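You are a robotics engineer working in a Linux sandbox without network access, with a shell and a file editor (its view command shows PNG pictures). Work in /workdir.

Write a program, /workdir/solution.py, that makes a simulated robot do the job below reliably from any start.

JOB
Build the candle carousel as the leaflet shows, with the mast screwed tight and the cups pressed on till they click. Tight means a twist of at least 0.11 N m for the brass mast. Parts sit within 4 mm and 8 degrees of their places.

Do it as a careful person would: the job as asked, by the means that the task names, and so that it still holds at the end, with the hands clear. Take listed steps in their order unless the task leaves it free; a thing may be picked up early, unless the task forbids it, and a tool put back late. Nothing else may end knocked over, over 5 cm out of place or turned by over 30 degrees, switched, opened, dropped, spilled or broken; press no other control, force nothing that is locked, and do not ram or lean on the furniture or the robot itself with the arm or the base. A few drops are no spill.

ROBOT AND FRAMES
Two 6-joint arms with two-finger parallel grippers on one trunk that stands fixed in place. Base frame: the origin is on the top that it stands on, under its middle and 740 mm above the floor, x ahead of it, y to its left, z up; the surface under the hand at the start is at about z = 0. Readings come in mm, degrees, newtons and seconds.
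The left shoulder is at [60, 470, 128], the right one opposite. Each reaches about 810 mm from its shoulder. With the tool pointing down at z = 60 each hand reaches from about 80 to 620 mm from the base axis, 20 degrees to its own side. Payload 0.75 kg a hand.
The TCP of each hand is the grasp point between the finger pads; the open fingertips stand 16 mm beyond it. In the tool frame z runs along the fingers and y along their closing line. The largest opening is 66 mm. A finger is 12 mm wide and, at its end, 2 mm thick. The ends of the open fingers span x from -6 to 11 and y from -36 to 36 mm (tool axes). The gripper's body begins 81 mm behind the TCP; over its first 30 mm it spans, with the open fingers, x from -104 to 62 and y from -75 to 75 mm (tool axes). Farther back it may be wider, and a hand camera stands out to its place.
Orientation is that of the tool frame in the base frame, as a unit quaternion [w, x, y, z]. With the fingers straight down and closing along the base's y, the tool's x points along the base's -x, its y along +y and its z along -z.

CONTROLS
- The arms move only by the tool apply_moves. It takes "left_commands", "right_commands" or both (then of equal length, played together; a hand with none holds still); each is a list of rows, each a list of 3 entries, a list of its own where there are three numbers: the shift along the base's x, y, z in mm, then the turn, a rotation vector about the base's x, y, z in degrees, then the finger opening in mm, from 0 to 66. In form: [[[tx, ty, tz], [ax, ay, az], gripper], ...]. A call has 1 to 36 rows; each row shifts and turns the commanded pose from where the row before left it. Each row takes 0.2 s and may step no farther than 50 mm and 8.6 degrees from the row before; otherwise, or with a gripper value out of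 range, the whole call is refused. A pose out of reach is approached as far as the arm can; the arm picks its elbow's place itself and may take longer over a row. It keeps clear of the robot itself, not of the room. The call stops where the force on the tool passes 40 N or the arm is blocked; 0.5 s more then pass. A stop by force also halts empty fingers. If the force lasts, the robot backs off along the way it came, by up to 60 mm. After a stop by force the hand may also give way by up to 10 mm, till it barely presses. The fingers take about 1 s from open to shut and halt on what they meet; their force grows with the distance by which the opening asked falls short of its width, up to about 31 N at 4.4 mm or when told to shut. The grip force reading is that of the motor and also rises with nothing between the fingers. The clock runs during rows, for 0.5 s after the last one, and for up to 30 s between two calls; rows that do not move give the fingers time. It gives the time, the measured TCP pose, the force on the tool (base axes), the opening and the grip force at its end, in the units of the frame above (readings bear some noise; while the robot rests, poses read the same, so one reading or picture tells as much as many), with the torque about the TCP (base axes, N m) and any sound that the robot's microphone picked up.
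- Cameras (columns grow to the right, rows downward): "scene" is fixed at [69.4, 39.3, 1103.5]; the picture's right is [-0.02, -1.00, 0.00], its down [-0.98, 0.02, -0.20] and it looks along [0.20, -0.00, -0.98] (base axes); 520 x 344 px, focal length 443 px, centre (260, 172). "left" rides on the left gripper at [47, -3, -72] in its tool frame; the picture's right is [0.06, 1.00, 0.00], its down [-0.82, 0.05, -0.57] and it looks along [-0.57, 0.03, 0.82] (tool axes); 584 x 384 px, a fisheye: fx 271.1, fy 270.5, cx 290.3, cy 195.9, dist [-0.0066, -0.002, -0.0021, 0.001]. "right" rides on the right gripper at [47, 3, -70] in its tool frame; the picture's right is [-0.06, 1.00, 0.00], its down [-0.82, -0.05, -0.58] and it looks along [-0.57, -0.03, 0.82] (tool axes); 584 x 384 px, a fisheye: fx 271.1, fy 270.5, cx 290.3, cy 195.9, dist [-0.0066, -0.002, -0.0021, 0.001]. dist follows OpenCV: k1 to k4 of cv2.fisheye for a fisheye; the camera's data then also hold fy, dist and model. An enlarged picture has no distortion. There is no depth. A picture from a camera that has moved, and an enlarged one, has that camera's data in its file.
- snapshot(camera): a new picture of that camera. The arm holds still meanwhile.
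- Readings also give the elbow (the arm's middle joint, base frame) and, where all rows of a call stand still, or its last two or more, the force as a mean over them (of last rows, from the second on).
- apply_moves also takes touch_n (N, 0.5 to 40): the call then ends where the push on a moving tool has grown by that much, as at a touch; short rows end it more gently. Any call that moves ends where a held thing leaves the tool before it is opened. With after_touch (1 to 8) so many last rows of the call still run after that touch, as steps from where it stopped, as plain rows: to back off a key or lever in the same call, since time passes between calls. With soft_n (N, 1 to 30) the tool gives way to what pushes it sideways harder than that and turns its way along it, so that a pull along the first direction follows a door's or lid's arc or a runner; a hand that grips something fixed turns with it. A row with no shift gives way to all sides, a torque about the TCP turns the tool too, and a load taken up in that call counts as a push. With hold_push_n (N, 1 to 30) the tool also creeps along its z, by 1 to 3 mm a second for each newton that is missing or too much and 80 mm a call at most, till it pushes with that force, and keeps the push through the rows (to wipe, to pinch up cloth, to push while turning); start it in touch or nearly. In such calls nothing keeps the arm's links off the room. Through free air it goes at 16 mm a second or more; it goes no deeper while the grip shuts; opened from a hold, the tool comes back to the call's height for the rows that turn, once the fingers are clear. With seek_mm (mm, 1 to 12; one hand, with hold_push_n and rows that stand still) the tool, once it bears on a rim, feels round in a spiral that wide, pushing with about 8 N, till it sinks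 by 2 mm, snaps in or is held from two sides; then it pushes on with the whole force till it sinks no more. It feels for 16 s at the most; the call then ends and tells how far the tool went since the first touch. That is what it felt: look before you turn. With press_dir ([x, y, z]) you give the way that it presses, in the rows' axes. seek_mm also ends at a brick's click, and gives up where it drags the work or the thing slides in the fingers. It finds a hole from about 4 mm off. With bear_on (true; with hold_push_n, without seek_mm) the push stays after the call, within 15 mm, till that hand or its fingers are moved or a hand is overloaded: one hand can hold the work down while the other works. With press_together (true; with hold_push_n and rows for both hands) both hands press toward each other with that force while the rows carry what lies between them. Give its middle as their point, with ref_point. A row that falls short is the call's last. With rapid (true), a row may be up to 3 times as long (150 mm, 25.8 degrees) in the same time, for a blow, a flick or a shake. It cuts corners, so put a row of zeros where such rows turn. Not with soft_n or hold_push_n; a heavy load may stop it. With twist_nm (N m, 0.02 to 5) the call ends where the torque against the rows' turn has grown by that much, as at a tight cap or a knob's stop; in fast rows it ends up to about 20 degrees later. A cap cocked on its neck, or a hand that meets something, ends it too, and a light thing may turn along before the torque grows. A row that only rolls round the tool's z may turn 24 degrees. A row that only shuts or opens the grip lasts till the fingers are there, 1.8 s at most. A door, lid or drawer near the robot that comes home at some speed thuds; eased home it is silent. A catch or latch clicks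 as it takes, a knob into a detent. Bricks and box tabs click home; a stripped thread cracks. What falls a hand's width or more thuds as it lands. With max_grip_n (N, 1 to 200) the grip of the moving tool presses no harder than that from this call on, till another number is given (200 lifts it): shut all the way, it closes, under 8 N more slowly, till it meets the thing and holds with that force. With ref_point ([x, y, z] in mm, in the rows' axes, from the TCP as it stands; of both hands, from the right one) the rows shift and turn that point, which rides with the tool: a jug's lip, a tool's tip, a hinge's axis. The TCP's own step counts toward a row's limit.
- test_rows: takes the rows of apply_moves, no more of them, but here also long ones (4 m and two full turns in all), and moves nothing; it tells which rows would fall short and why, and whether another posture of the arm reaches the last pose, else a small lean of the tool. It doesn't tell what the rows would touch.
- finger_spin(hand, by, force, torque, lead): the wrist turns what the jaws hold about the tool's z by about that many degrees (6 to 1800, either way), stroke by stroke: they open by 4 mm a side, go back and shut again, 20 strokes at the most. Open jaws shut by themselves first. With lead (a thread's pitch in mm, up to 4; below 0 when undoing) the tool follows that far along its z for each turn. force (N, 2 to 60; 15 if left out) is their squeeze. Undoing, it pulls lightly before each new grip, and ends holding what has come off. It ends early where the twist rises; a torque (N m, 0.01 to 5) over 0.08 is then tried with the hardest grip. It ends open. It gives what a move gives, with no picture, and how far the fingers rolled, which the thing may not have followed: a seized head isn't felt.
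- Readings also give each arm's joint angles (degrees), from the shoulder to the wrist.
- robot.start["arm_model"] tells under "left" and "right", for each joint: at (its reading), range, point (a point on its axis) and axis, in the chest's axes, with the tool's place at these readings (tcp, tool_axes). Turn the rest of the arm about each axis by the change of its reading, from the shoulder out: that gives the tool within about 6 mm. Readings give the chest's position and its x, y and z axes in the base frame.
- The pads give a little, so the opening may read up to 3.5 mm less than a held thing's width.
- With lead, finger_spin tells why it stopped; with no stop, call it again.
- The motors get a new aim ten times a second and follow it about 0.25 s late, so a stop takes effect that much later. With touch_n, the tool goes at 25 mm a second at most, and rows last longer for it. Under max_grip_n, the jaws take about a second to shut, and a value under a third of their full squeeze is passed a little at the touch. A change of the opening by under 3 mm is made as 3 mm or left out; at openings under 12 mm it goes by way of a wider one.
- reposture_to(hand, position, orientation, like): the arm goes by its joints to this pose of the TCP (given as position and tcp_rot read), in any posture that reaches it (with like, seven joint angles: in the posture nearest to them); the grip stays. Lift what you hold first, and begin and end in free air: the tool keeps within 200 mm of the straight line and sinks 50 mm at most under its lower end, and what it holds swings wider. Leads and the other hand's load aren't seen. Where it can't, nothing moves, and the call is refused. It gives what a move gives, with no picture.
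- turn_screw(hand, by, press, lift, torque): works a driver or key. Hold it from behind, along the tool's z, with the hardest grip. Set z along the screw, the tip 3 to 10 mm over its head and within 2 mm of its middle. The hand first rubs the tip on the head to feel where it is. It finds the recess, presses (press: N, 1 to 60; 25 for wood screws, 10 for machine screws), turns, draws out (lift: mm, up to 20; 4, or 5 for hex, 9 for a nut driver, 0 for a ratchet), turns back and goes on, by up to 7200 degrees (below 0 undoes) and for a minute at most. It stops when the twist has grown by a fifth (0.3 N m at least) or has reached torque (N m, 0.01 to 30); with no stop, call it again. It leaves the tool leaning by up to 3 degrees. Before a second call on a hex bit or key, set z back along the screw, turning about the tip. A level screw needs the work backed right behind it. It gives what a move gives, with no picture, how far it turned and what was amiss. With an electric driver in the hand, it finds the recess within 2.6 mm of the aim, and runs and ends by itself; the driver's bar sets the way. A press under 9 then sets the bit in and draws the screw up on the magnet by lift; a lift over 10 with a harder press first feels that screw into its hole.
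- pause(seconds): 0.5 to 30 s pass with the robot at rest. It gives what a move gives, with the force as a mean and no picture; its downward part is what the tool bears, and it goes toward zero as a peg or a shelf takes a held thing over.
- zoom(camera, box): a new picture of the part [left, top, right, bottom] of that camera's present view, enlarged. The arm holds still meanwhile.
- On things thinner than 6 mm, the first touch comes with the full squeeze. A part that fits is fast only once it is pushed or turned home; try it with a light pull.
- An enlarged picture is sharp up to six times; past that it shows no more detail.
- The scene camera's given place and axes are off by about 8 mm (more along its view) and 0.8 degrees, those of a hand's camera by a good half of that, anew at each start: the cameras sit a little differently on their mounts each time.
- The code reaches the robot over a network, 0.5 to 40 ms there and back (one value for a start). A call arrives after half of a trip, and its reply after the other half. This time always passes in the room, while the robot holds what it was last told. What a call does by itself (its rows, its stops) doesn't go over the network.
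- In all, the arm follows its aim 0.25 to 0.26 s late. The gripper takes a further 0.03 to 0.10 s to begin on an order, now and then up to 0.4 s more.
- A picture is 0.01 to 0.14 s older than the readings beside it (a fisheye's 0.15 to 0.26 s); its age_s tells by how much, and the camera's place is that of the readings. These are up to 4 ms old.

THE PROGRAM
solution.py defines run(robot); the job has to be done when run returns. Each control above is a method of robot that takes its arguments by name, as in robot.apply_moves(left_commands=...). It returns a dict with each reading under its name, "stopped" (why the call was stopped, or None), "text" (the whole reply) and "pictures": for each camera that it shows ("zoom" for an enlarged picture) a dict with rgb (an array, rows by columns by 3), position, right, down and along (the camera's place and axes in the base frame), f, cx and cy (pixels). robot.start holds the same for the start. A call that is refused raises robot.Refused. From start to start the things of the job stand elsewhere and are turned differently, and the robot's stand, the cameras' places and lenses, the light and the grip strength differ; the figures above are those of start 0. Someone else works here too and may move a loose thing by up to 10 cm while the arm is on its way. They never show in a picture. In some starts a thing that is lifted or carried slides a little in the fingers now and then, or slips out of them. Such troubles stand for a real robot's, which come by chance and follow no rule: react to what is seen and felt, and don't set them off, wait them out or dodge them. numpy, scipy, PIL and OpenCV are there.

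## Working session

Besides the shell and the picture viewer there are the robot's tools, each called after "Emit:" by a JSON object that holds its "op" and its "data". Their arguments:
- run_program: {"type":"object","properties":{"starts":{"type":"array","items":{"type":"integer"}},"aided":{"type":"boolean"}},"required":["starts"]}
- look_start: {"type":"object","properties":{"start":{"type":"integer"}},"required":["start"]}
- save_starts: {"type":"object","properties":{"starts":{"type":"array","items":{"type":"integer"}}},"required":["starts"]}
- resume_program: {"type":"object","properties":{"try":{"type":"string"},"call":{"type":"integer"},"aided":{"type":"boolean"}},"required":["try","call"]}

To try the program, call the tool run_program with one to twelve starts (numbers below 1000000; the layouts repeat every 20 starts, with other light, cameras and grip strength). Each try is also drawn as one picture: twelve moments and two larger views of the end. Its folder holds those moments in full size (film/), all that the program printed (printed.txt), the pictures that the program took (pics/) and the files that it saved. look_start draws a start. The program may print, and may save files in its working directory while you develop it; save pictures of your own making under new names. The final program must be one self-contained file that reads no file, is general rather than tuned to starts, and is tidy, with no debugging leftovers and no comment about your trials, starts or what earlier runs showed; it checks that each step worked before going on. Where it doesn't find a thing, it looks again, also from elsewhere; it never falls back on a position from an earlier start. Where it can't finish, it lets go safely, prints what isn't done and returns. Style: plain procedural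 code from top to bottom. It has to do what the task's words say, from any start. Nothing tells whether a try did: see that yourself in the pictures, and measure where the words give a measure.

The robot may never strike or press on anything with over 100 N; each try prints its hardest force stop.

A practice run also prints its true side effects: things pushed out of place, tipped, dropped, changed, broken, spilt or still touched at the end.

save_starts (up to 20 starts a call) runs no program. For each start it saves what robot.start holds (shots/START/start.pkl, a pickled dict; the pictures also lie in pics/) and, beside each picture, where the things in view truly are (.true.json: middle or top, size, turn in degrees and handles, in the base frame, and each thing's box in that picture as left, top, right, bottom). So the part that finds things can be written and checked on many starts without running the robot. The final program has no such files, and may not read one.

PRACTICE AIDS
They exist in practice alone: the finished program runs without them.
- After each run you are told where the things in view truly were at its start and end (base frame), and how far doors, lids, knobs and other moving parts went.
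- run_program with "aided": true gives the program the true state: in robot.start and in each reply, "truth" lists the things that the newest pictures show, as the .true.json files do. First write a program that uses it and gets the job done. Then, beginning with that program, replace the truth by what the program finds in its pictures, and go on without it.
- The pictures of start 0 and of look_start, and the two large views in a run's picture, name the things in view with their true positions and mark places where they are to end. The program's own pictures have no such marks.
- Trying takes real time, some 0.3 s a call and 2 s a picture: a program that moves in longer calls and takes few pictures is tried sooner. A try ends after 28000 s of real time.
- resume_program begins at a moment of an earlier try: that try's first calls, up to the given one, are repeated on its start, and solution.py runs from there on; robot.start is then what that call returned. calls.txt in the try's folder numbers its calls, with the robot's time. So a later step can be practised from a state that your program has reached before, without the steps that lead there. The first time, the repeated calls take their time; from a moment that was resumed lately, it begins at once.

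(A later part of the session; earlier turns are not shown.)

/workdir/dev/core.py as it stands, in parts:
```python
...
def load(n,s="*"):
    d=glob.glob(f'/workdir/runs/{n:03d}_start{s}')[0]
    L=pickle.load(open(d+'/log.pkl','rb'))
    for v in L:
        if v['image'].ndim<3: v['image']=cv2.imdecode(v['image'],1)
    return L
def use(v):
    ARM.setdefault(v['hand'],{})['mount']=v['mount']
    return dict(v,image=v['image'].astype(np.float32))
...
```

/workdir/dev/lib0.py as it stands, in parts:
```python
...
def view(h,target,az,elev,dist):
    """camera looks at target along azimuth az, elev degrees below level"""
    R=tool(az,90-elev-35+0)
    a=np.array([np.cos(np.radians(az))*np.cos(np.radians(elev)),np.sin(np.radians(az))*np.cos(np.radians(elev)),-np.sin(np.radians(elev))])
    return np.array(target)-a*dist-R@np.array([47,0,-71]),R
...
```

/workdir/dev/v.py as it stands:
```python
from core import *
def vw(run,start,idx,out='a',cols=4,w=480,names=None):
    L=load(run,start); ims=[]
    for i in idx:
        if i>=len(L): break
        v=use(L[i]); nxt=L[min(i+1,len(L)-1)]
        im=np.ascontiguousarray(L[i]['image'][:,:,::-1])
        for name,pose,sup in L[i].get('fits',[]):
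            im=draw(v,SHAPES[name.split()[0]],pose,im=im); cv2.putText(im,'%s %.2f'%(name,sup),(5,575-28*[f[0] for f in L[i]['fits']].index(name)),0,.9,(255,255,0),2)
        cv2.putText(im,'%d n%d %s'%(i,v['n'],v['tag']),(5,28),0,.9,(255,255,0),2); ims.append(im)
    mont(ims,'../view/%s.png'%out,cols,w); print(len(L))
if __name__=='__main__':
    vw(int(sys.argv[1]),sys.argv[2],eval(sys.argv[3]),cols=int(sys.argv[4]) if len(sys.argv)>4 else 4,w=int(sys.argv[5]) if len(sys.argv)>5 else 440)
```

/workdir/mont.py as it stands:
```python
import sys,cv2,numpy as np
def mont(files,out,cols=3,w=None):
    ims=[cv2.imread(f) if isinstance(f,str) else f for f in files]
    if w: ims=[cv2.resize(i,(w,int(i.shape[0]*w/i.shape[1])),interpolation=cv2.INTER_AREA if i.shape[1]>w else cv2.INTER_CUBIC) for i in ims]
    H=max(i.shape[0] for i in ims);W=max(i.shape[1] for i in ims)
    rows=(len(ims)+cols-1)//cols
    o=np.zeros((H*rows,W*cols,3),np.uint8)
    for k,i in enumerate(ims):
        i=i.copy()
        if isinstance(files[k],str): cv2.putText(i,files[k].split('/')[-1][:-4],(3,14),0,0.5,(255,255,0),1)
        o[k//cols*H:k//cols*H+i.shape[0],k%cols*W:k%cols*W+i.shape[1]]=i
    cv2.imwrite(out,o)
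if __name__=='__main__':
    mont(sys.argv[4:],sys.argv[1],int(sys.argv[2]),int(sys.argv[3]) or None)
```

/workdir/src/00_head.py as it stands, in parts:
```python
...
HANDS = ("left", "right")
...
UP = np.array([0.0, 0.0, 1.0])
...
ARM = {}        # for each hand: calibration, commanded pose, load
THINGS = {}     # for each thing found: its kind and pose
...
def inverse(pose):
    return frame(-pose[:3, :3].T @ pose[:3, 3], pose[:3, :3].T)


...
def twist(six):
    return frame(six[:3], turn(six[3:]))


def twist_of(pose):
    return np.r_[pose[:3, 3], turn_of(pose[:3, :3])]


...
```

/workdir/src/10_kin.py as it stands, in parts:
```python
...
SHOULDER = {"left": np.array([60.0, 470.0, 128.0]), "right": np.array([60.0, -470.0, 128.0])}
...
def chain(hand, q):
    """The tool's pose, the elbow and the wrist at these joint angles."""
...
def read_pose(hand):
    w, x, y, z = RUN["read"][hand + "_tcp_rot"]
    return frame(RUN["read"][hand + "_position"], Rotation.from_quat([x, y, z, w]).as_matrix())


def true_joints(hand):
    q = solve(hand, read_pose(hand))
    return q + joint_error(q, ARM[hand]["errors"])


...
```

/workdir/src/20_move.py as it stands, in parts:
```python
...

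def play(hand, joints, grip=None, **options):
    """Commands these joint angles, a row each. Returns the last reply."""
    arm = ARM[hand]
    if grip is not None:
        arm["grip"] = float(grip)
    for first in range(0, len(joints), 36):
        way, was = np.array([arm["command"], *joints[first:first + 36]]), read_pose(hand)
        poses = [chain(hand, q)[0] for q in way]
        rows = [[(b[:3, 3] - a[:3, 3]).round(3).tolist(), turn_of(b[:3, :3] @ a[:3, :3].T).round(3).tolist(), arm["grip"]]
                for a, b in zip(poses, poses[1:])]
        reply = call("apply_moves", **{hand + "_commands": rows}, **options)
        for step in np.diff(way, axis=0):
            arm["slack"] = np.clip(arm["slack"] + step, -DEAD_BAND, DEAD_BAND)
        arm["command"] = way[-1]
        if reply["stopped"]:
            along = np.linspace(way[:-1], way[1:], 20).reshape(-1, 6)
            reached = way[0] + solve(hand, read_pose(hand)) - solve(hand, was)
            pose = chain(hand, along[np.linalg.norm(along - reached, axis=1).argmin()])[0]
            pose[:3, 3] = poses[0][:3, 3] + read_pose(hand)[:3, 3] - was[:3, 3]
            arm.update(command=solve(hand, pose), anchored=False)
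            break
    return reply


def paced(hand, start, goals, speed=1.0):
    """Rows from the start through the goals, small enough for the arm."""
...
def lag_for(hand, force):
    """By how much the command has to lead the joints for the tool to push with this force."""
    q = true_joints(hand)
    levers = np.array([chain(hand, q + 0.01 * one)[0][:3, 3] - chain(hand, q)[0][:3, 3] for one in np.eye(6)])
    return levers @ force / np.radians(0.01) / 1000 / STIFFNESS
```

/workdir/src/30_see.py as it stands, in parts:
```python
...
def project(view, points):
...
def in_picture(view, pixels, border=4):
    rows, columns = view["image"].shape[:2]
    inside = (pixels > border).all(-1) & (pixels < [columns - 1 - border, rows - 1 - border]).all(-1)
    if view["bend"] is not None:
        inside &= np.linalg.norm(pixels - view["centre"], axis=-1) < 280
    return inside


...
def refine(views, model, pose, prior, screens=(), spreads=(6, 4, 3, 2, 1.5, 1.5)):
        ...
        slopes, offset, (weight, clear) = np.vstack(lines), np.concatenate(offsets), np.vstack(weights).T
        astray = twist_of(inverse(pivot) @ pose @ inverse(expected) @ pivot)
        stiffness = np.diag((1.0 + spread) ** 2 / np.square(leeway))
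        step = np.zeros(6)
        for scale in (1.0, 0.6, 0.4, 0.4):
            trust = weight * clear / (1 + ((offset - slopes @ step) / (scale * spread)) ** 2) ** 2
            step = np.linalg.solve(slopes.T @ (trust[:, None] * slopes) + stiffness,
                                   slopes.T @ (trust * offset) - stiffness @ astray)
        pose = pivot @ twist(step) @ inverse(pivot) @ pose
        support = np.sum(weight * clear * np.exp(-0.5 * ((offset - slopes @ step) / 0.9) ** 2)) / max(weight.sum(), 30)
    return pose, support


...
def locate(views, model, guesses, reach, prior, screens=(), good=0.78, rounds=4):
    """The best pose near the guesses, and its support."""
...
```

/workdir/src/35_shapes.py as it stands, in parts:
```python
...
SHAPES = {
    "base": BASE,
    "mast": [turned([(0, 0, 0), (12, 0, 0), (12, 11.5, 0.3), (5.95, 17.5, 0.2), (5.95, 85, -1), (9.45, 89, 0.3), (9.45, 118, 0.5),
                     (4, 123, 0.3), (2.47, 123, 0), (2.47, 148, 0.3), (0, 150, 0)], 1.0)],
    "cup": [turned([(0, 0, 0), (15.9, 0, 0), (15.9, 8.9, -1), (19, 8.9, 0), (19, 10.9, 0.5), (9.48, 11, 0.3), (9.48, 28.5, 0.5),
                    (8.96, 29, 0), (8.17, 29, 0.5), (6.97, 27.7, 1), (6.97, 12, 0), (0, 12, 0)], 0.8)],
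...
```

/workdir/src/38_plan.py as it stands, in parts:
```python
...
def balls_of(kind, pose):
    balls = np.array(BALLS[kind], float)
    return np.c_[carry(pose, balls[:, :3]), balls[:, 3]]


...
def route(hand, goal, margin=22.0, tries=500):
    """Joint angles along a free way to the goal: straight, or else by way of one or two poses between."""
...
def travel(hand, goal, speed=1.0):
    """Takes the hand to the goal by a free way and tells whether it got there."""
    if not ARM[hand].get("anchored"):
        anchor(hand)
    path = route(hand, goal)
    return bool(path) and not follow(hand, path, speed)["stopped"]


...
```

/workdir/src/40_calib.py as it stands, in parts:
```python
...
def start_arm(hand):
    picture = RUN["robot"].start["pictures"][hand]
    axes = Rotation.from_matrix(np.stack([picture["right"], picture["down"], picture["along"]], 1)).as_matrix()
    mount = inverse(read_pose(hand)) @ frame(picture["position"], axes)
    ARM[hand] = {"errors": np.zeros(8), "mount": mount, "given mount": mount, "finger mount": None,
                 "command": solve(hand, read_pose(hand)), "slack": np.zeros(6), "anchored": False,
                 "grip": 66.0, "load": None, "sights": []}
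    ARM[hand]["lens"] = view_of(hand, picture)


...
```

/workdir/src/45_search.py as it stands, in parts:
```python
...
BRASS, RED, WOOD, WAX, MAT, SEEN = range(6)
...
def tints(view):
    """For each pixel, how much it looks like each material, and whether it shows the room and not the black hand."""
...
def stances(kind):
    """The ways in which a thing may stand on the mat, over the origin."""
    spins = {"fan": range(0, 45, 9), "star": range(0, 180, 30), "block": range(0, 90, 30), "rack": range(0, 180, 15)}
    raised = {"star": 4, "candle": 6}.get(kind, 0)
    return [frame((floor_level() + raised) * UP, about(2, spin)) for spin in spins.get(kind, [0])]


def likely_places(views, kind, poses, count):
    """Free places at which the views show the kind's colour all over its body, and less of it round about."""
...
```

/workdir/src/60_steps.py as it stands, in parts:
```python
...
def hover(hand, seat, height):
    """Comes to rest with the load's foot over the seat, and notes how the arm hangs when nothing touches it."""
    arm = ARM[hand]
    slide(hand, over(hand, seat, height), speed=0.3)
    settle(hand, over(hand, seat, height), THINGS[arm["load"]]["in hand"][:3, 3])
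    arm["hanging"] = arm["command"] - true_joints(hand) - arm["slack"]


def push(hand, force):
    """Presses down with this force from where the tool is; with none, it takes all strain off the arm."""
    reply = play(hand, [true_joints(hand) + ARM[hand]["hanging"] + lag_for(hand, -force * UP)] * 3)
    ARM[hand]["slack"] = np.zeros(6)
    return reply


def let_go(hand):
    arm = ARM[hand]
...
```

```bash
cd /workdir && for s in 0 1 8 14 15; do echo == $s; sed -n '/> mount (star/,/< sits/p' runs/030_start$s/log.txt | grep "sight\|hover\|above\|push\|pick (" | cut -c1-150 | sed 's/  */ /g; s/open 9.[0-9]//; s/ at \[[0-9 .-]*\] \[/ [/'; done
```

```text
== 0
 509 > pick (right star 40 90)
 513 sight #134 star 0.88 d[1.2 0.9 2.6] tilt 0.4 [265, 200, 43] y-90 t0 z13
 518 sight #135 star 0.82 d[ 0. -0.4 0.3] tilt 0.4 [265, 200, 43] y-90 t0 z13
 521 sight_load #136 0.71 d[0.7 0.2 0.1] turn 0.7 tilt 0.3  [265, 201, 44] y-90 t0 z14
 523 sight_load #137 0.68 d[0.3 2. 0.3] turn 4.2 tilt 3.9  [265, 201, 82] y-90 t2 z51
 526 sight_load #138 0.77 d[-0.1 -0.4 0.3] turn 0.1 tilt 0.9  [353, -42, 255] y-91 t1 z225
 527 sight #139 fan 0.80 d[ 1.2 -1. 0.4] tilt 0.2 [355, -41, 171] y179 t0 z151
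 530 sight_load #140 0.77 d[ 0. 0. -0.] turn 0.0 tilt 0.1  [356, -40, 231] y-91 t2 z201
 531 sight #141 fan 0.78 d[-0.3 0.3 0. ] tilt 0.1 [355, -41, 171] y179 t0 z151
 535 hover at [-0.6 -0.2 14.9] tilt [0.3 0. ] calls 4
 536 above at [1.2 0.6 9. ] tilt [-0. -0.1]
 537 sight_load #142 0.71 d[ 0. -1.1 -0.1] turn 1.4 tilt 1.3  [356, -40, 216] y-91 t2 z185
 537 above at [ 1.2 -0.5 8.9] tilt [-0. 1.3]
 539 push F3 at [2. 1. 0.3] tilt [ 0.1 -0.4] [5.7, 3.3, 6.7]
 540 push F0 at [2. 1. 0.4] tilt [ 0.1 -0.4] [-0.9, -1.4, -1.4]
 544 sight #143 fan 0.77 d[-0.1 -1.5 0.1] tilt 4.5 [356, -40, 171] y179 t5 z144
 545 sight #144 star 0.61 d[0.2 0.1 1. ] tilt 8.6 [359, -36, 207] y-92 t12 z173
 548 sight #145 star 0.66 d[ 2. -1.8 -0.4] tilt 10.5 [359, -36, 207] y-92 t12 z173
== 1
 500 > pick (right star 40 90)
 504 sight #130 star 0.81 d[ 0.7 0.1 -0.8] tilt 0.8 [265, 200, 43] y-90 t0 z13
 510 sight #131 star 0.82 d[ 0.2 -0.8 0.5] tilt 0.9 [265, 200, 43] y-90 t0 z13
 513 sight_load #132 0.73 d[ 0.3 -0. 1.5] turn 0.8 tilt 0.5  [265, 200, 43] y-90 t0 z13
 515 sight_load #133 0.65 d[-0.4 2. -4.5] turn 3.3 tilt 2.5  [264, 200, 76] y-90 t3 z45
 518 sight_load #134 0.74 d[ 0.2 2.5 -6.6] turn 4.1 tilt 4.6  [356, -41, 250] y-90 t4 z219
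 519 sight #135 fan 0.77 d[-1.3 -0.8 -0.3] tilt 0.2 [354, -40, 171] y-134 t0 z151
 522 sight_load #136 0.70 d[-0. 0.2 -0.2] turn 0.2 tilt 0.3  [353, -41, 231] y-90 t1 z201
 523 sight #137 fan 0.75 d[-0.3 -0.4 0. ] tilt 0.2 [354, -40, 171] y-134 t0 z151
 528 hover at [-0.6 0.2 16.9] tilt [ 0.3 -0.3] calls 5
 529 above at [0.7 0.2 7.3] tilt [ 0. -0.2]
 530 sight_load #138 0.79 d[-0.1 -0.4 -0.9] turn 1.2 tilt 1.0  [354, -41, 214] y-90 t0 z184
 530 above at [ 0.6 -0.3 6.3] tilt [0.1 1. ]
 532 push F3 at [-0.3 0.9 -1. ] tilt [-0.2 0.1] [2.8, 2.6, 3.6]
 533 push F0 at [-0.4 1.2 -0.9] tilt [-0.3 0.1] [6.1, 6.4, 4.8]
 537 sight #139 fan 0.76 d[0.4 0.3 0.1] tilt 0.1 [354, -41, 171] y-134 t0 z151
 538 sight #140 star 0.76 d[-0.5 1. -1.3] tilt 0.1 [353, -40, 207] y-90 t0 z177
== 8
 446 > pick (left star 20 -90)
 449 sight #122 star 0.79 d[ 1.3 -0.5 0.2] tilt 0.2 [265, 300, 43] y-90 t0 z13
 454 sight #123 star 0.80 d[0.4 1.1 1.8] tilt 0.6 [265, 300, 43] y-90 t0 z13
 459 sight #124 star 0.78 d[-0. 0.2 -0.1] tilt 1.1 [265, 300, 43] y-90 t0 z13
 462 sight_load #125 0.73 d[ 0.3 -1.2 0.8] turn 0.8 tilt 0.6  [265, 299, 43] y-90 t0 z13
 464 sight_load #126 0.68 d[ 0.3 -1.3 -1. ] turn 2.1 tilt 2.0  [264, 299, 87] y-91 t0 z57
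 467 sight_load #127 0.72 d[-0. -0. -0.8] turn 1.6 tilt 2.6  [358, 61, 241] y-88 t3 z209
 468 sight #128 fan 0.83 d[ 0. -0.4 0.8] tilt 1.2 [354, 61, 171] y47 t1 z150
 471 sight_load #129 0.69 d[ 0. -0.3 0.1] turn 1.2 tilt 0.9  [353, 59, 231] y-89 t1 z201
 472 sight #130 fan 0.83 d[ 0.1 -0. -0.1] tilt 1.3 [354, 61, 171] y47 t1 z150
 473 hover at [ 0.2 0.3 16.1] tilt [-0. 0.3] calls 1
 474 above at [1.8 0.4 8.3] tilt [-0.1 0.1]
 475 sight_load #131 0.65 d[-0.2 0.5 -0.6] turn 2.1 tilt 2.0  [356, 62, 216] y-89 t1 z185
 475 above at [1.6 0.9 7.7] tilt [ 0. -2.]
 477 push F3 at [ 0. 0.3 -0.7] tilt [-0.1 0. ] [1.6, -2.4, 1.0]
 478 push F0 at [-0.6 0.5 -0.2] tilt [-0.1 -0. ] [-0.7, 0.5, -1.9]
 482 sight #132 fan 0.83 d[-0. -0.9 0.3] tilt 5.0 [355, 61, 171] y47 t5 z143
 483 sight #133 star 0.60 d[-1.1 2.1 -2.8] tilt 1.7 [354, 67, 207] y-87 t12 z172
 486 sight #134 star 0.69 d[ 0.5 -0.4 -0.9] tilt 12.2 [354, 67, 207] y-87 t12 z172
== 14
 484 > pick (left star 20 -90)
 487 sight #128 star 0.81 d[-0.5 -0.2 0.2] tilt 0.2 [265, 300, 43] y-90 t0 z13
 496 sight #129 star 0.80 d[-0.2 0.4 1.2] tilt 0.4 [265, 300, 43] y-90 t0 z13
 499 sight_load #130 0.72 d[ 0.4 -1. 0.3] turn 0.3 tilt 0.3  [266, 301, 43] y-91 t0 z13
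 501 sight_load #131 0.74 d[-0. -1.2 -0.6] turn 1.7 tilt 1.7  [265, 300, 90] y-91 t1 z60
 504 sight_load #132 0.65 d[ 0. 2.2 -5.3] turn 1.8 tilt 2.5  [355, 59, 233] y-91 t5 z201
 505 sight #133 fan 0.82 d[ 0.2 -0.6 -0.2] tilt 0.3 [355, 60, 171] y178 t0 z151
 508 sight_load #134 0.76 d[-0.3 -0.5 -1.5] turn 0.6 tilt 0.5  [356, 58, 229] y-92 t2 z198
 509 sight #135 fan 0.83 d[0.1 0. 0.1] tilt 0.2 [355, 60, 171] y178 t0 z151
 513 hover at [-0.2 0.2 16.6] tilt [0.1 0.1] calls 4
 514 above at [ 0.4 -1.2 6.8] tilt [0. 0.4]
 515 sight_load #136 0.66 d[-0.1 0.4 0.1] turn 1.3 tilt 0.9  [356, 58, 213] y-91 t1 z183
 515 above at [ 0.3 -0.8 6.8] tilt [ 0.1 -0.9]
 517 push F3 at [-0.4 -1.4 0.5] tilt [0.1 0.1] [4.4, -4.7, 5.9]
 518 push F0 at [ 0.1 -1.6 1. ] tilt [0. 0.2] [1.1, 0.7, 0.4]
 522 sight #137 fan 0.81 d[-0. 1.9 0. ] tilt 5.1 [355, 60, 171] y179 t5 z145
 523 sight #138 star 0.73 d[-0.2 -3. 1.6] tilt 6.5 [356, 54, 207] y-90 t12 z172
== 15
 496 > pick (left star 20 90)
 500 sight #131 star 0.85 d[-1.4 0.4 -0.6] tilt 0.4 [215, 250, 43] y-90 t0 z13
 506 sight #132 star 0.82 d[ 0.1 -1.4 1.2] tilt 0.9 [215, 250, 43] y-90 t0 z13
 511 sight #133 star 0.79 d[ 0.1 -0. 0.3] tilt 0.9 [215, 250, 43] y-90 t0 z13
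 514 sight_load #134 0.71 d[ 0.6 0.6 -0.6] turn 0.8 tilt 0.5  [215, 250, 43] y-89 t0 z13
 516 sight_load #135 0.66 d[ 0.1 0.4 -0.1] turn 0.2 tilt 0.3  [214, 251, 87] y-89 t0 z57
 520 sight_load #136 0.66 d[-0.1 -0.1 -0. ] turn 0.8 tilt 0.4  [302, 13, 243] y88 t1 z213
 521 sight #137 fan 0.78 d[ 0.4 -0.2 -0.1] tilt 0.9 [302, 12, 171] y-1 t1 z150
 524 sight_load #138 0.65 d[-0. 0.1 0.1] turn 0.5 tilt 0.5  [302, 11, 231] y88 t1 z200
 525 sight #139 fan 0.77 d[ 0.1 -0.3 0.2] tilt 0.9 [302, 12, 171] y-1 t1 z150
 530 hover at [ 0.2 0.2 16.8] tilt [0. 0.4] calls 5
 531 above at [-0. -0.8 7.5] tilt [0.3 0.3]
 532 sight_load #140 0.68 d[-0.1 1.6 -0.6] turn 1.9 tilt 1.7  [303, 12, 215] y89 t1 z185
 532 above at [-0.1 0.9 6.9] tilt [ 0.4 -1.6]
 534 push F3 at [-0.9 0.2 -1.1] tilt [ 0.2 -0.1] [4.4, -5.8, 4.7]
 535 push F0 at [-1.2 0.1 -0.9] tilt [0.2 0. ] [-2.0, 3.7, -2.7]
 539 sight #141 fan 0.74 d[-0.2 -1.5 0.3] tilt 4.4 [302, 12, 171] y-1 t5 z146
 540 sight #142 star 0.56 d[3.5 1.5 0.7] tilt 0.9 [304, 16, 207] y89 t10 z173
 543 sight #143 star 0.59 d[ 0.2 -0.2 -1.2] tilt 10.0 [304, 16, 207] y89 t10 z173
 546 sight #144 star 0.64 d[-0.9 -1.4 -0.8] tilt 8.9 [304, 16, 207] y89 t10 z173
```

```bash
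cd /workdir && for d in runs/029_start{2,3,7,12} runs/030_start*; do sed -n '/> mount (fan/,/< insert/p' $d/log.txt | awk '/> pick/{printf "%s %s %s: ",$4,$6,$7} /sight #.* (base|mast)/{printf "%s %s | ",$4,$5} END{print ""}'; done | sort -k3; cd dev; python3 v.py 30 8 "(116,118,120)" 3 420; cp ../view/a.png ../view/b.png;  python3 v.py 30 10 "(174,176,185)" 3 420; python3 -c "
import cv2,numpy as np
cv2.imwrite('/workdir/view/a.png',np.vstack([cv2.imread('/workdir/view/b.png'),cv2.imread('/workdir/view/a.png')]))"
```

```text
(left 30 -15): base 0.66 | mast 0.95 | 
(left 30 -45): base 0.63 | mast 0.42 | mast 0.39 | 
(left 20 -45): base 0.96 | mast 0.37 | 
(left 20 -45): base 0.98 | mast 0.33 | 
(left 20 -60): base 0.00 | mast 0.90 | 
(left 20 -60): mast 0.90 | mast 0.87 | 
(left 20 -75): base 0.00 | mast 0.82 | 
(left 20 -75): mast 0.86 | mast 0.88 | 
(left 20 -90): base 0.94 | mast 0.42 | 
(left 20 -90): base 0.96 | mast 0.34 | 
(left 20 -90): base 0.99 | mast 0.00 | 
(left 30 -90): mast 0.00 | mast 0.00 | 
(left 20 -90): mast 0.00 | mast 0.42 | mast 0.83 | 
(left 40 0): base 0.00 | mast 0.00 | 
147
205
```

View /workdir/view/a.png

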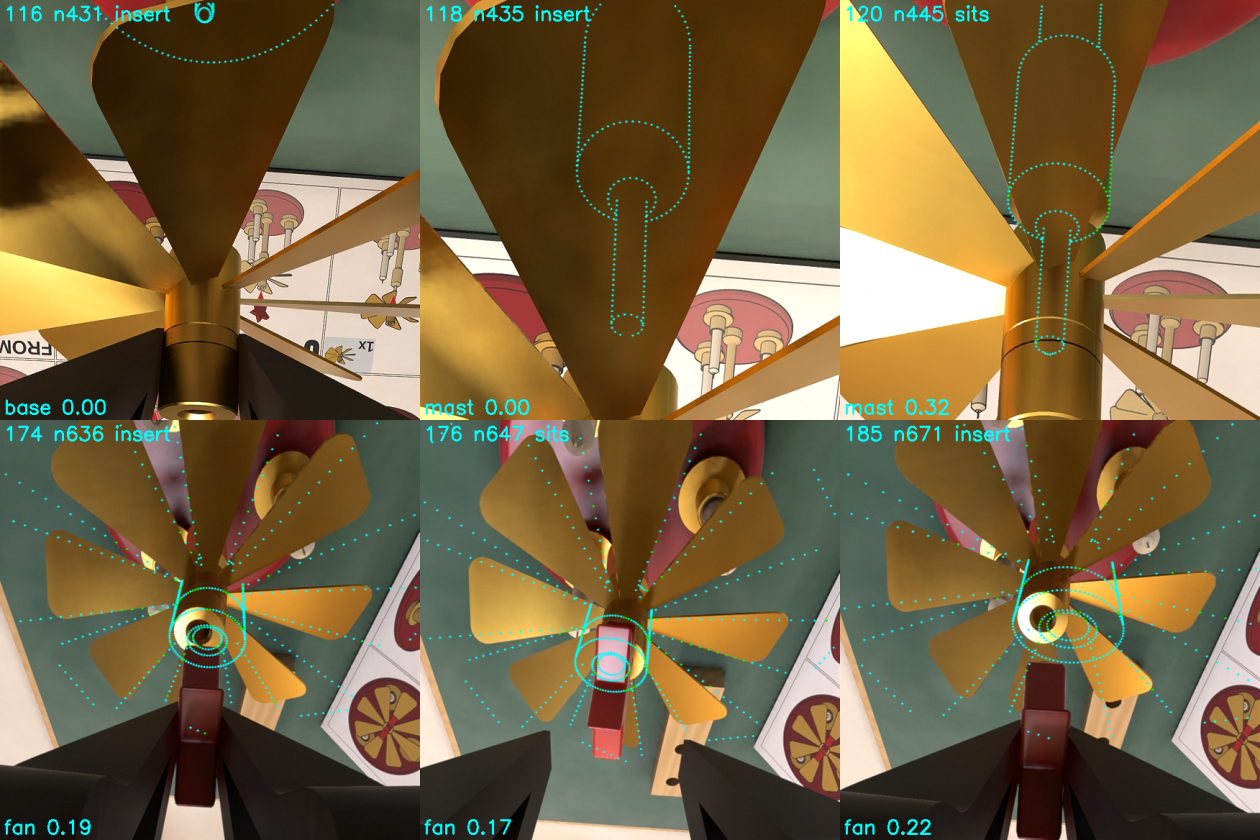

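```bash
cd /workdir/dev && python3 -c "
from core import *
L=load(30,10)
for i in (130,139,150,160,174): print(i,{k:round(np.linalg.det(t['pose'][:3,:3]),4) for k,t in L[i]['things'].items() if abs(np.linalg.det(t['pose'][:3,:3])-1)>1e-6})
L=load(30,11)
for v in L:
    if 180<v['n']<190: q=v['joints']; print(v['n'],v['tag'],q,np.linalg.norm(chain('left',q)[2]-SHOULDER['left']))
"; cd ..; grep "search" runs/030_start15/log.txt | sed 's/  */ /g' | cut -c1-130; grep -h "search" runs/030_start*/log.txt | sed 's/.*search \([a-z]*\) (.*\] \([0-9.]*\)).*/\1 \2/' | sort -k1,1 -k2,2n | awk '{a[$1]=a[$1]" "$2} END{for(k in a) print k,substr(a[k],1,70)}'; awk '$1>=178 && $1<=190' runs/030_start11/log.txt | cut -c1-220| sed 's/  */ /g'
```

```text
130 {}
139 {}
150 {}
160 {}
174 {'fan': np.float64(1.0325)}
189 inspect [-56.23  10.13  81.76  -2.53  72.32   2.98] 494.9903916109916
 77 search fan ([308.2 301.8 8.6 0.8 -0.1 19.2] 1.07) [314, 299, 29] y18 t0 z9
 77 search mast ([ 110.8 -139.5 9. -0.1 -0.1 1. ] 1.38) [245, 145, 84] y-90 t0 z9
 77 search rack ([ 375.3 -187.3 8.8 -0.3 -0.5 0.6] 1.30) 
 77 search block ([210. 250.6 9.1 0.1 -0.1 0.4] 1.36) 
 77 search star ([210.6 251.7 13. 0. 0.1 1.6] 2.48) [215, 250, 43] y-90 t0 z13
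 77 search candle ([ 375.7 -188. 15. -0.2 -0.2 0.1] 1.76) [375, -190, 53] y-90 t0 z15
 77 search candle ([ 375.3 -235.2 15. 0.4 -0.2 -0.1] 1.67) [375, -240, 53] y-90 t0 z15
 77 search candle ([ 374.9 -137.8 14.9 0. -0.1 -0.1] 1.68) [375, -140, 53] y-90 t0 z15
 77 search cup ([357.2 155.4 9.7 -4.1 3.2 0.4] 1.51) [362, 153, 24] y-134 t0 z9
 77 search cup ([ 307.8 -215.5 9.6 1.8 -0.4 -0.3] 1.51) [307, -218, 24] y-31 t0 z9
 77 search cup ([ 118.3 -139.1 6.2 0.8 -3.7 -1.4] 1.32) [118, -141, 15] y-11 t1 z0
 109 search mast ([241.2 145.3 9.3 -0.1 -0.1 0.1] 1.24) [245, 145, 84] y-90 t0 z9
star  2.20 2.22 2.30 2.37 2.43 2.48 2.50 2.50 2.51 2.51 2.53 2.54
fan  0.98 1.00 1.04 1.04 1.05 1.07 1.07 1.07 1.07 1.11 1.14 1.21
block  1.12 1.21 1.22 1.25 1.25 1.27 1.36 1.36 1.38 1.44 1.45 1.45
candle  1.52 1.53 1.55 1.55 1.55 1.57 1.57 1.57 1.58 1.58 1.61 1.61 1.62 1.62
mast  1.24 1.26 1.32 1.36 1.37 1.37 1.37 1.38 1.38 1.42 1.43 1.48 1.52
cup  1.25 1.31 1.32 1.35 1.35 1.39 1.40 1.41 1.43 1.44 1.44 1.44 1.45 1.45
rack  1.15 1.25 1.28 1.28 1.29 1.30 1.31 1.31 1.34 1.34 1.38 1.42
74  search
 178 push F10 at [-1.4 6.1 -1.7] tilt [ 0.8 -3.4] [-8.6, 13.5, -2.4]
 179 roll j5 63 twist 0.166 open 18.4 tcp [354. 11.4 129.6] [355, 10, 21] y-90 t0 z9 [355, 10, 98] y-74 t0 z23
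 180 roll j5 66 twist 0.204 open 18.4 tcp [354. 11.4 129.6] [355, 10, 21] y-90 t0 z9 [355, 10, 98] y-77 t0 z23
 181 roll j5 69 twist 0.185 open 18.4 tcp [354. 11.4 129.6] [355, 10, 21] y-90 t0 z9 [355, 10, 98] y-80 t0 z23
 181 < screw_tight True
 181 > let_go (left)
 182 push F0 at [-1.6 6.4 -0.8] tilt [ 1. -3.9] [9.8, -15.9, 3.0]
 184 !! apply_moves ['left hand out of reach, approached as far as the arm can: row 11 (row 11: the arm is stretched; short by 12.0 mm and 1.0 degrees)']
 184 < let_go None
 184 > sits (left mast base [ 0. 0. 14.4] 0)
 185 > inspect (base 25 (20 20 0.50 0.10 0.10 40))
 189 sight #43 base 0.88 d[-1.2 2.7 -0. ] tilt 0.0 at [352.5 14. 8.6] [354, 12, 21] y-90 t0 z9
 189 < inspect ([352.5 14. 8.6 0. 0. 0.3] 0.88)
 190 sight #44 mast 0.90 d[ 0.1 -0. 0.1] tilt 0.2 at [352.5 13.9 23.1] [354, 12, 98] y-80 t0 z23
 190 < sits True
 190 < mount mast
 190 > mount (cup base [47.1 0. 14.2])
 190 > fetch (cup [399.6 14.2 22.8 0. 0. 0.3] base)
 190 > pick (right cup 3 50 135)
```

```bash
cd /workdir && for d in runs/030_start{0,1,4,5,6,8,9,10,11,13,14,15}; do echo "== $d"; sed -n '/> screw_tight/,/< let_go/p' $d/log.txt | sed 's/  */ /g' | awk '/torque grew/{print "  "prev; getline; print "  "substr($0,1,60); f=1; next} f==1&&/push/{print "  "$0; f=2; next} f==2&&/roll/{printf " %s",$6; next} f==2&&/push/{print "\n  "$0} {prev=$0}'; done | cut -c1-110
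```

```text
== runs/030_start0
   222 push F10 at [-0.4 -0.2 0.7] tilt [-0.1 -0. ] [3.7, 5.4, 11.7]
   223 roll j5 121 twist -0.104 open 18.6 tcp [355.6 -42.1 130
   224 push F0 at [ 0.3 -2.1 -0.3] tilt [ 0.2 -0.1] [7.4, 10.8, 1.0]
 -0.005
   235 push F10 at [-0.7 -2.8 -0.1] tilt [0.2 0.1] [6.5, 8.3, 10.5]
 0.188 0.172 0.202 0.198
   240 push F0 at [-1.4 -2.7 -0.1] tilt [ 0.3 -0.1] [2.2, 2.8, 0.8]
== runs/030_start1
   184 push F10 at [-2.1 -1.5 0.6] tilt [-0.1 -0. ] [-2.4, -2.1, 5.1]
   185 roll j5 116 twist -0.114 open 18.6 tcp [355. -41.1 129.
   186 push F0 at [-3.8 -1.5 -0.9] tilt [1.7 0.2] [-3.0, -2.7, -9.5]
 -0.020
   199 push F10 at [-3.7 -0.5 0.8] tilt [0.2 0.2] [-9.0, -13.4, 2.0]
 0.111 0.154 0.189 0.202
   204 push F0 at [-2.8 -0. 0.9] tilt [0.1 0.2] [-10.0, -14.5, -8.4]
== runs/030_start4
   156 push F10 at [-0.3 -0.5 0.6] tilt [-0.1 0.2] [2.3, -2.7, 7.2]
   157 roll j5 58 twist -0.071 open 18.4 tcp [348.2 65. 130.8]
   159 push F10 at [ 0.3 -0.3 -0.1] tilt [-0.6 1.4] [-0.8, 1.4, -0.5]
 0.133 0.158 0.152 0.194 0.159 0.190 0.227
   167 push F0 at [0.4 0.1 0. ] tilt [-0.2 1.4] [2.9, -3.6, -1.4]
== runs/030_start5
   171 push F10 at [0.9 1.7 0.9] tilt [ 0. -0.] [-0.8, 1.7, 7.3]
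   172 roll j5 77 twist -0.169 open 18.7 tcp [351.2 65.1 127.6
   174 push F10 at [ 1.6 6.8 -0.8] tilt [ 0.3 -2.7] [0.1, 0.7, 0.8]
 0.175 0.225 0.239
   178 push F0 at [ 2. 7.4 -0.6] tilt [-0. -2.9] [-6.9, 8.7, -14.6]
== runs/030_start6
   172 push F10 at [ 2.8 1.1 -3. ] tilt [-0.4 -0.1] [4.6, -7.6, 12.2]
   173 roll j5 50 twist -0.050 open 18.6 tcp [351.9 10.3 126. 
   175 push F10 at [-4.5 7.2 -6.1] tilt [ 1.2 -3.8] [-10.4, 14.2, -1.4]
 0.129 0.204 0.202
   179 push F0 at [-4.1 7.9 -5.9] tilt [ 1.2 -4.2] [-11.1, 17.4, -17.6]
== runs/030_start8
   169 push F10 at [-0.5 0.6 0.7] tilt [0.1 0.4] [4.1, -7.5, 12.1]
   170 roll j5 63 twist -0.095 open 18.7 tcp [353.8 54.1 130.8
   172 push F10 at [-1.8 5.5 -1.1] tilt [ 0.9 -3.7] [1.5, -4.2, 2.4]
 0.236 0.205
   175 push F0 at [-1.9 5. -1.1] tilt [ 1. -3.5] [5.3, -7.5, -1.2]
== runs/030_start9
   165 push F10 at [0.5 1. 1. ] tilt [-0.1 -0.2] [0.7, -2.5, 11.2]
   166 roll j5 70 twist -0.090 open 18.5 tcp [306.3 12.6 127.5
   168 push F10 at [-1. 3.9 -2.5] tilt [ 0.6 -2.7] [-1.8, 3.1, -0.2]
 0.109 0.149 0.179 0.211 0.220
   174 push F0 at [-1.2 5.1 -2.3] tilt [ 0.6 -3.2] [5.5, -9.1, -0.1]
== runs/030_start10
   172 push F10 at [-0.2 -2.7 0.7] tilt [-0.3 0.4] [0.4, -1.2, 10.0]
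   173 roll j5 69 twist -0.118 open 18.6 tcp [356.6 60.2 128.5
   175 push F10 at [-0.5 5. -1.6] tilt [ 0.5 -3.1] [-4.0, 5.8, 0.5]
 0.151 0.181 0.170 0.218 0.245
   181 push F0 at [-2.2 6.6 -1.2] tilt [ 0.7 -3.7] [-8.0, 12.0, -9.3]
== runs/030_start11
   175 push F10 at [-0.9 0.5 0.4] tilt [0.6 0.3] [0.3, -0.9, 6.1]
   176 roll j5 60 twist -0.106 open 18.7 tcp [353.9 11.4 129.6
   178 push F10 at [-1.4 6.1 -1.7] tilt [ 0.8 -3.4] [-8.6, 13.5, -2.4]
 0.166 0.204 0.185
   182 push F0 at [-1.6 6.4 -0.8] tilt [ 1. -3.9] [9.8, -15.9, 3.0]
== runs/030_start13
   180 push F10 at [ 0.7 1.7 -0.9] tilt [-0.2 0. ] [-4.9, 10.0, 3.0]
   181 roll j5 62 twist -0.136 open 18.6 tcp [307.6 7.8 129.4]
   183 push F10 at [ 1.3 1.4 -2.8] tilt [-0.8 -0.4] [-2.1, 4.2, 0.0]
 0.177 0.188 0.209
   187 push F0 at [ 1.3 1.1 -2.8] tilt [-0.7 -0.2] [-1.2, 2.5, -4.7]
== runs/030_start14
   169 push F10 at [0.8 0.7 0.7] tilt [-0.1 0.1] [-0.6, -1.0, 8.5]
   170 roll j5 73 twist -0.096 open 18.6 tcp [356.8 62.3 130. 
   172 push F10 at [ 1.2 -2.3 -1.7] tilt [-0.7 1.8] [-1.2, 1.9, 0.4]
 0.168 0.195 0.216
   176 push F0 at [ 0.6 -1.7 -1.5] tilt [-0.4 1.7] [-5.5, 8.1, -8.7]
== runs/030_start15
   207 push F10 at [-3.2 -1.5 -0.2] tilt [0.2 0.1] [-4.5, 8.9, 3.4]
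   208 roll j5 58 twist -0.161 open 18.6 tcp [302.7 12.7 129.9
   210 push F10 at [-1.6 5.8 -1.7] tilt [ 0.5 -3.1] [-4.2, 10.1, 0.5]
 0.194 0.222
   213 push F0 at [-2.3 8.1 -1.2] tilt [ 0.6 -3.8] [-7.1, 16.2, -14.6]
```

```bash
cd /workdir && python3 - <<'EOF'
def sub(f,a,b):
    s=open(f).read(); assert a in s,(f,a); open(f,'w').write(s.replace(a,b,1))
sub('src/30_see.py','        pose = pivot @ twist(step) @ inverse(pivot) @ pose\n','        pose = twist(twist_of(pivot @ twist(step) @ inverse(pivot) @ pose))\n')
s=open('src/20_move.py').read()
s=s.replace(s[s.index('        if reply["stopped"]:\n            along'):s.index('    return reply\n\n\ndef paced')],'''        if reply["stopped"]:
            arm.update(command=true_joints(hand) + arm["hanging"], slack=np.zeros(6), anchored=False)
            break
''')
s=s.replace('way, was = np.array([arm["command"], *joints[first:first + 36]]), read_pose(hand)','way = np.array([arm["command"], *joints[first:first + 36]])')
s=s.replace('def play(','''def note_hanging(hand):
    """Notes by how much the command leads the joints while nothing touches the arm."""
    ARM[hand]["hanging"] = ARM[hand]["command"] - true_joints(hand) - ARM[hand]["slack"]


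def play(''')
open('src/20_move.py','w').write(s)
sub('src/38_plan.py','    path = route(hand, goal)\n','    note_hanging(hand)\n    path = route(hand, goal)\n')
sub('src/40_calib.py','"slack": np.zeros(6),','"hanging": np.zeros(6), "slack": np.zeros(6),')
s=open('src/60_steps.py').read()
s=s.replace('''    arm["hanging"] = arm["command"] - true_joints(hand) - arm["slack"]\n''','    note_hanging(hand)\n')
s=s.replace('''    reply = play(hand, [true_joints(hand) + ARM[hand]["hanging"] + lag_for(hand, -force * UP)] * 3)''','''    goal = true_joints(hand) + ARM[hand]["hanging"] + lag_for(hand, -force * UP)
    reply = play(hand, paced(hand, ARM[hand]["command"], [goal] * 3, 0.6))''')
open('src/60_steps.py','w').write(s)
EOF
cat > dev/sv.py <<'EOF'
from core import *
def setup(run,start):
    L=load(run,start); V=[v for v in L if v['tag']=='survey'][:12]
    V=[v for v in V if v['n']<V[0]['n']+30]
    THINGS.clear(); THINGS.update({k:dict(t) for k,t in V[0]['things'].items()})
    for h in HANDS: ARM[h]={'load':None}
    T={}
    for v in V:
        for t in v['truth'] or []: T[(t['name'],tuple(t['centre']))]=t
    return [use(v) for v in V],list(T.values())
EOF
cat > dev/s3.py <<'EOF'
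from sv import *
V,T=setup(30,15)
for score,place in likely_places(V,'mast',stances('mast'),3):
    middle = balls_of('mast', place)[:, :3].mean(0)
    pixels = [project(view, middle) for view in V]
    near = [view for view, (x, y) in zip(V, pixels) if in_picture(view, np.array([x, y]), 20) and tints(view)[int(y) - 12:int(y) + 13, int(x) - 12:int(x) + 13, SEEN].mean() > 0.8]
    near = sorted(near, key=lambda view: np.linalg.norm(view["pose"][:3, 3] - middle))[:4]
    pose,sup=locate(near, SHAPES['mast'], [place], 12, (place, place, [12, 12, 0.5, 1,1, 60]),[], 0.5, 2)
    print(score,place[:3,3],sup,len(near),[v['pose'][:3,3] for v in near])
EOF
cd dev; python3 s3.py
```

```text
0.7151557 [ 112.   -144.      9.02] 0.6623037769804585 1 [array([ 107.74, -139.53,  364.2 ])]
0.55494267 [240.   148.     9.02] 0.7482782434608412 3 [array([106.73, 135.39, 356.94]), array([ 259.44, -137.6 ,  354.71]), array([ 107.74, -139.53,  364.2 ])]
0.4105388 [248.   288.     9.02] 0.3633598503076693 2 [array([106.73, 135.39, 356.94]), array([ 259.44, -137.6 ,  354.71])]
```

```bash
cd /workdir; ls; ls src dev runs | head -120; wc -l src/*; cat build.sh
```

```text
build.sh
dev
mont.py
pics
runs
shots
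solution.py
src
start0
view
dev:
armcal.py
basefits.pkl
cal_base.py
cal_base2.py
core.py
dims.py
e1.py
e2.py
e3.py
e4.py
e5.py
e6.py
fing.py
fing2.py
h.py
harness.py
j1.py
kin0.py
ld.py
lib0.py
s1.py
s2.py
s3.py
sum.py
sv.py
t.py
t2.py
t3.py
v.py
vis0.py
x.py

runs:
002_start0
003_start5
004_start5
005_start0
006_start8
007_start12
007_start17
008_start12
009_start12
010_start12
011_start12
012_start12
013_start12
014_start12
015_start12
016_start12
017_start12
018_start12
019_start12
020_start12
021_start12
022_start12
023_start12
024_start12
025_start12
026_start12
027_start12
028_start0
028_start1
028_start10
028_start11
028_start14
028_start2
028_start3
028_start4
028_start6
028_start7
028_start8
028_start9
029_start0
029_start12
029_start2
029_start3
029_start7
029_start9
030_start0
030_start1
030_start10
030_start11
030_start13
030_start14
030_start15
030_start4
030_start5
030_start6
030_start8
030_start9

src:
00_head.py
10_kin.py
20_move.py
30_see.py
35_shapes.py
38_plan.py
40_calib.py
45_search.py
47_start.py
50_handle.py
60_steps.py
   83 src/00_head.py
   64 src/10_kin.py
  123 src/20_move.py
  257 src/30_see.py
   52 src/35_shapes.py
  177 src/38_plan.py
   61 src/40_calib.py
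  126 src/45_search.py
   56 src/47_start.py
  132 src/50_handle.py
  386 src/60_steps.py
 1517 total
#!/bin/bash
cd /workdir; cat src/*.py > solution.py; for f in "$@"; do cat dev/$f.py >> solution.py; done; python3 -c "import ast;ast.parse(open('solution.py').read())"
```

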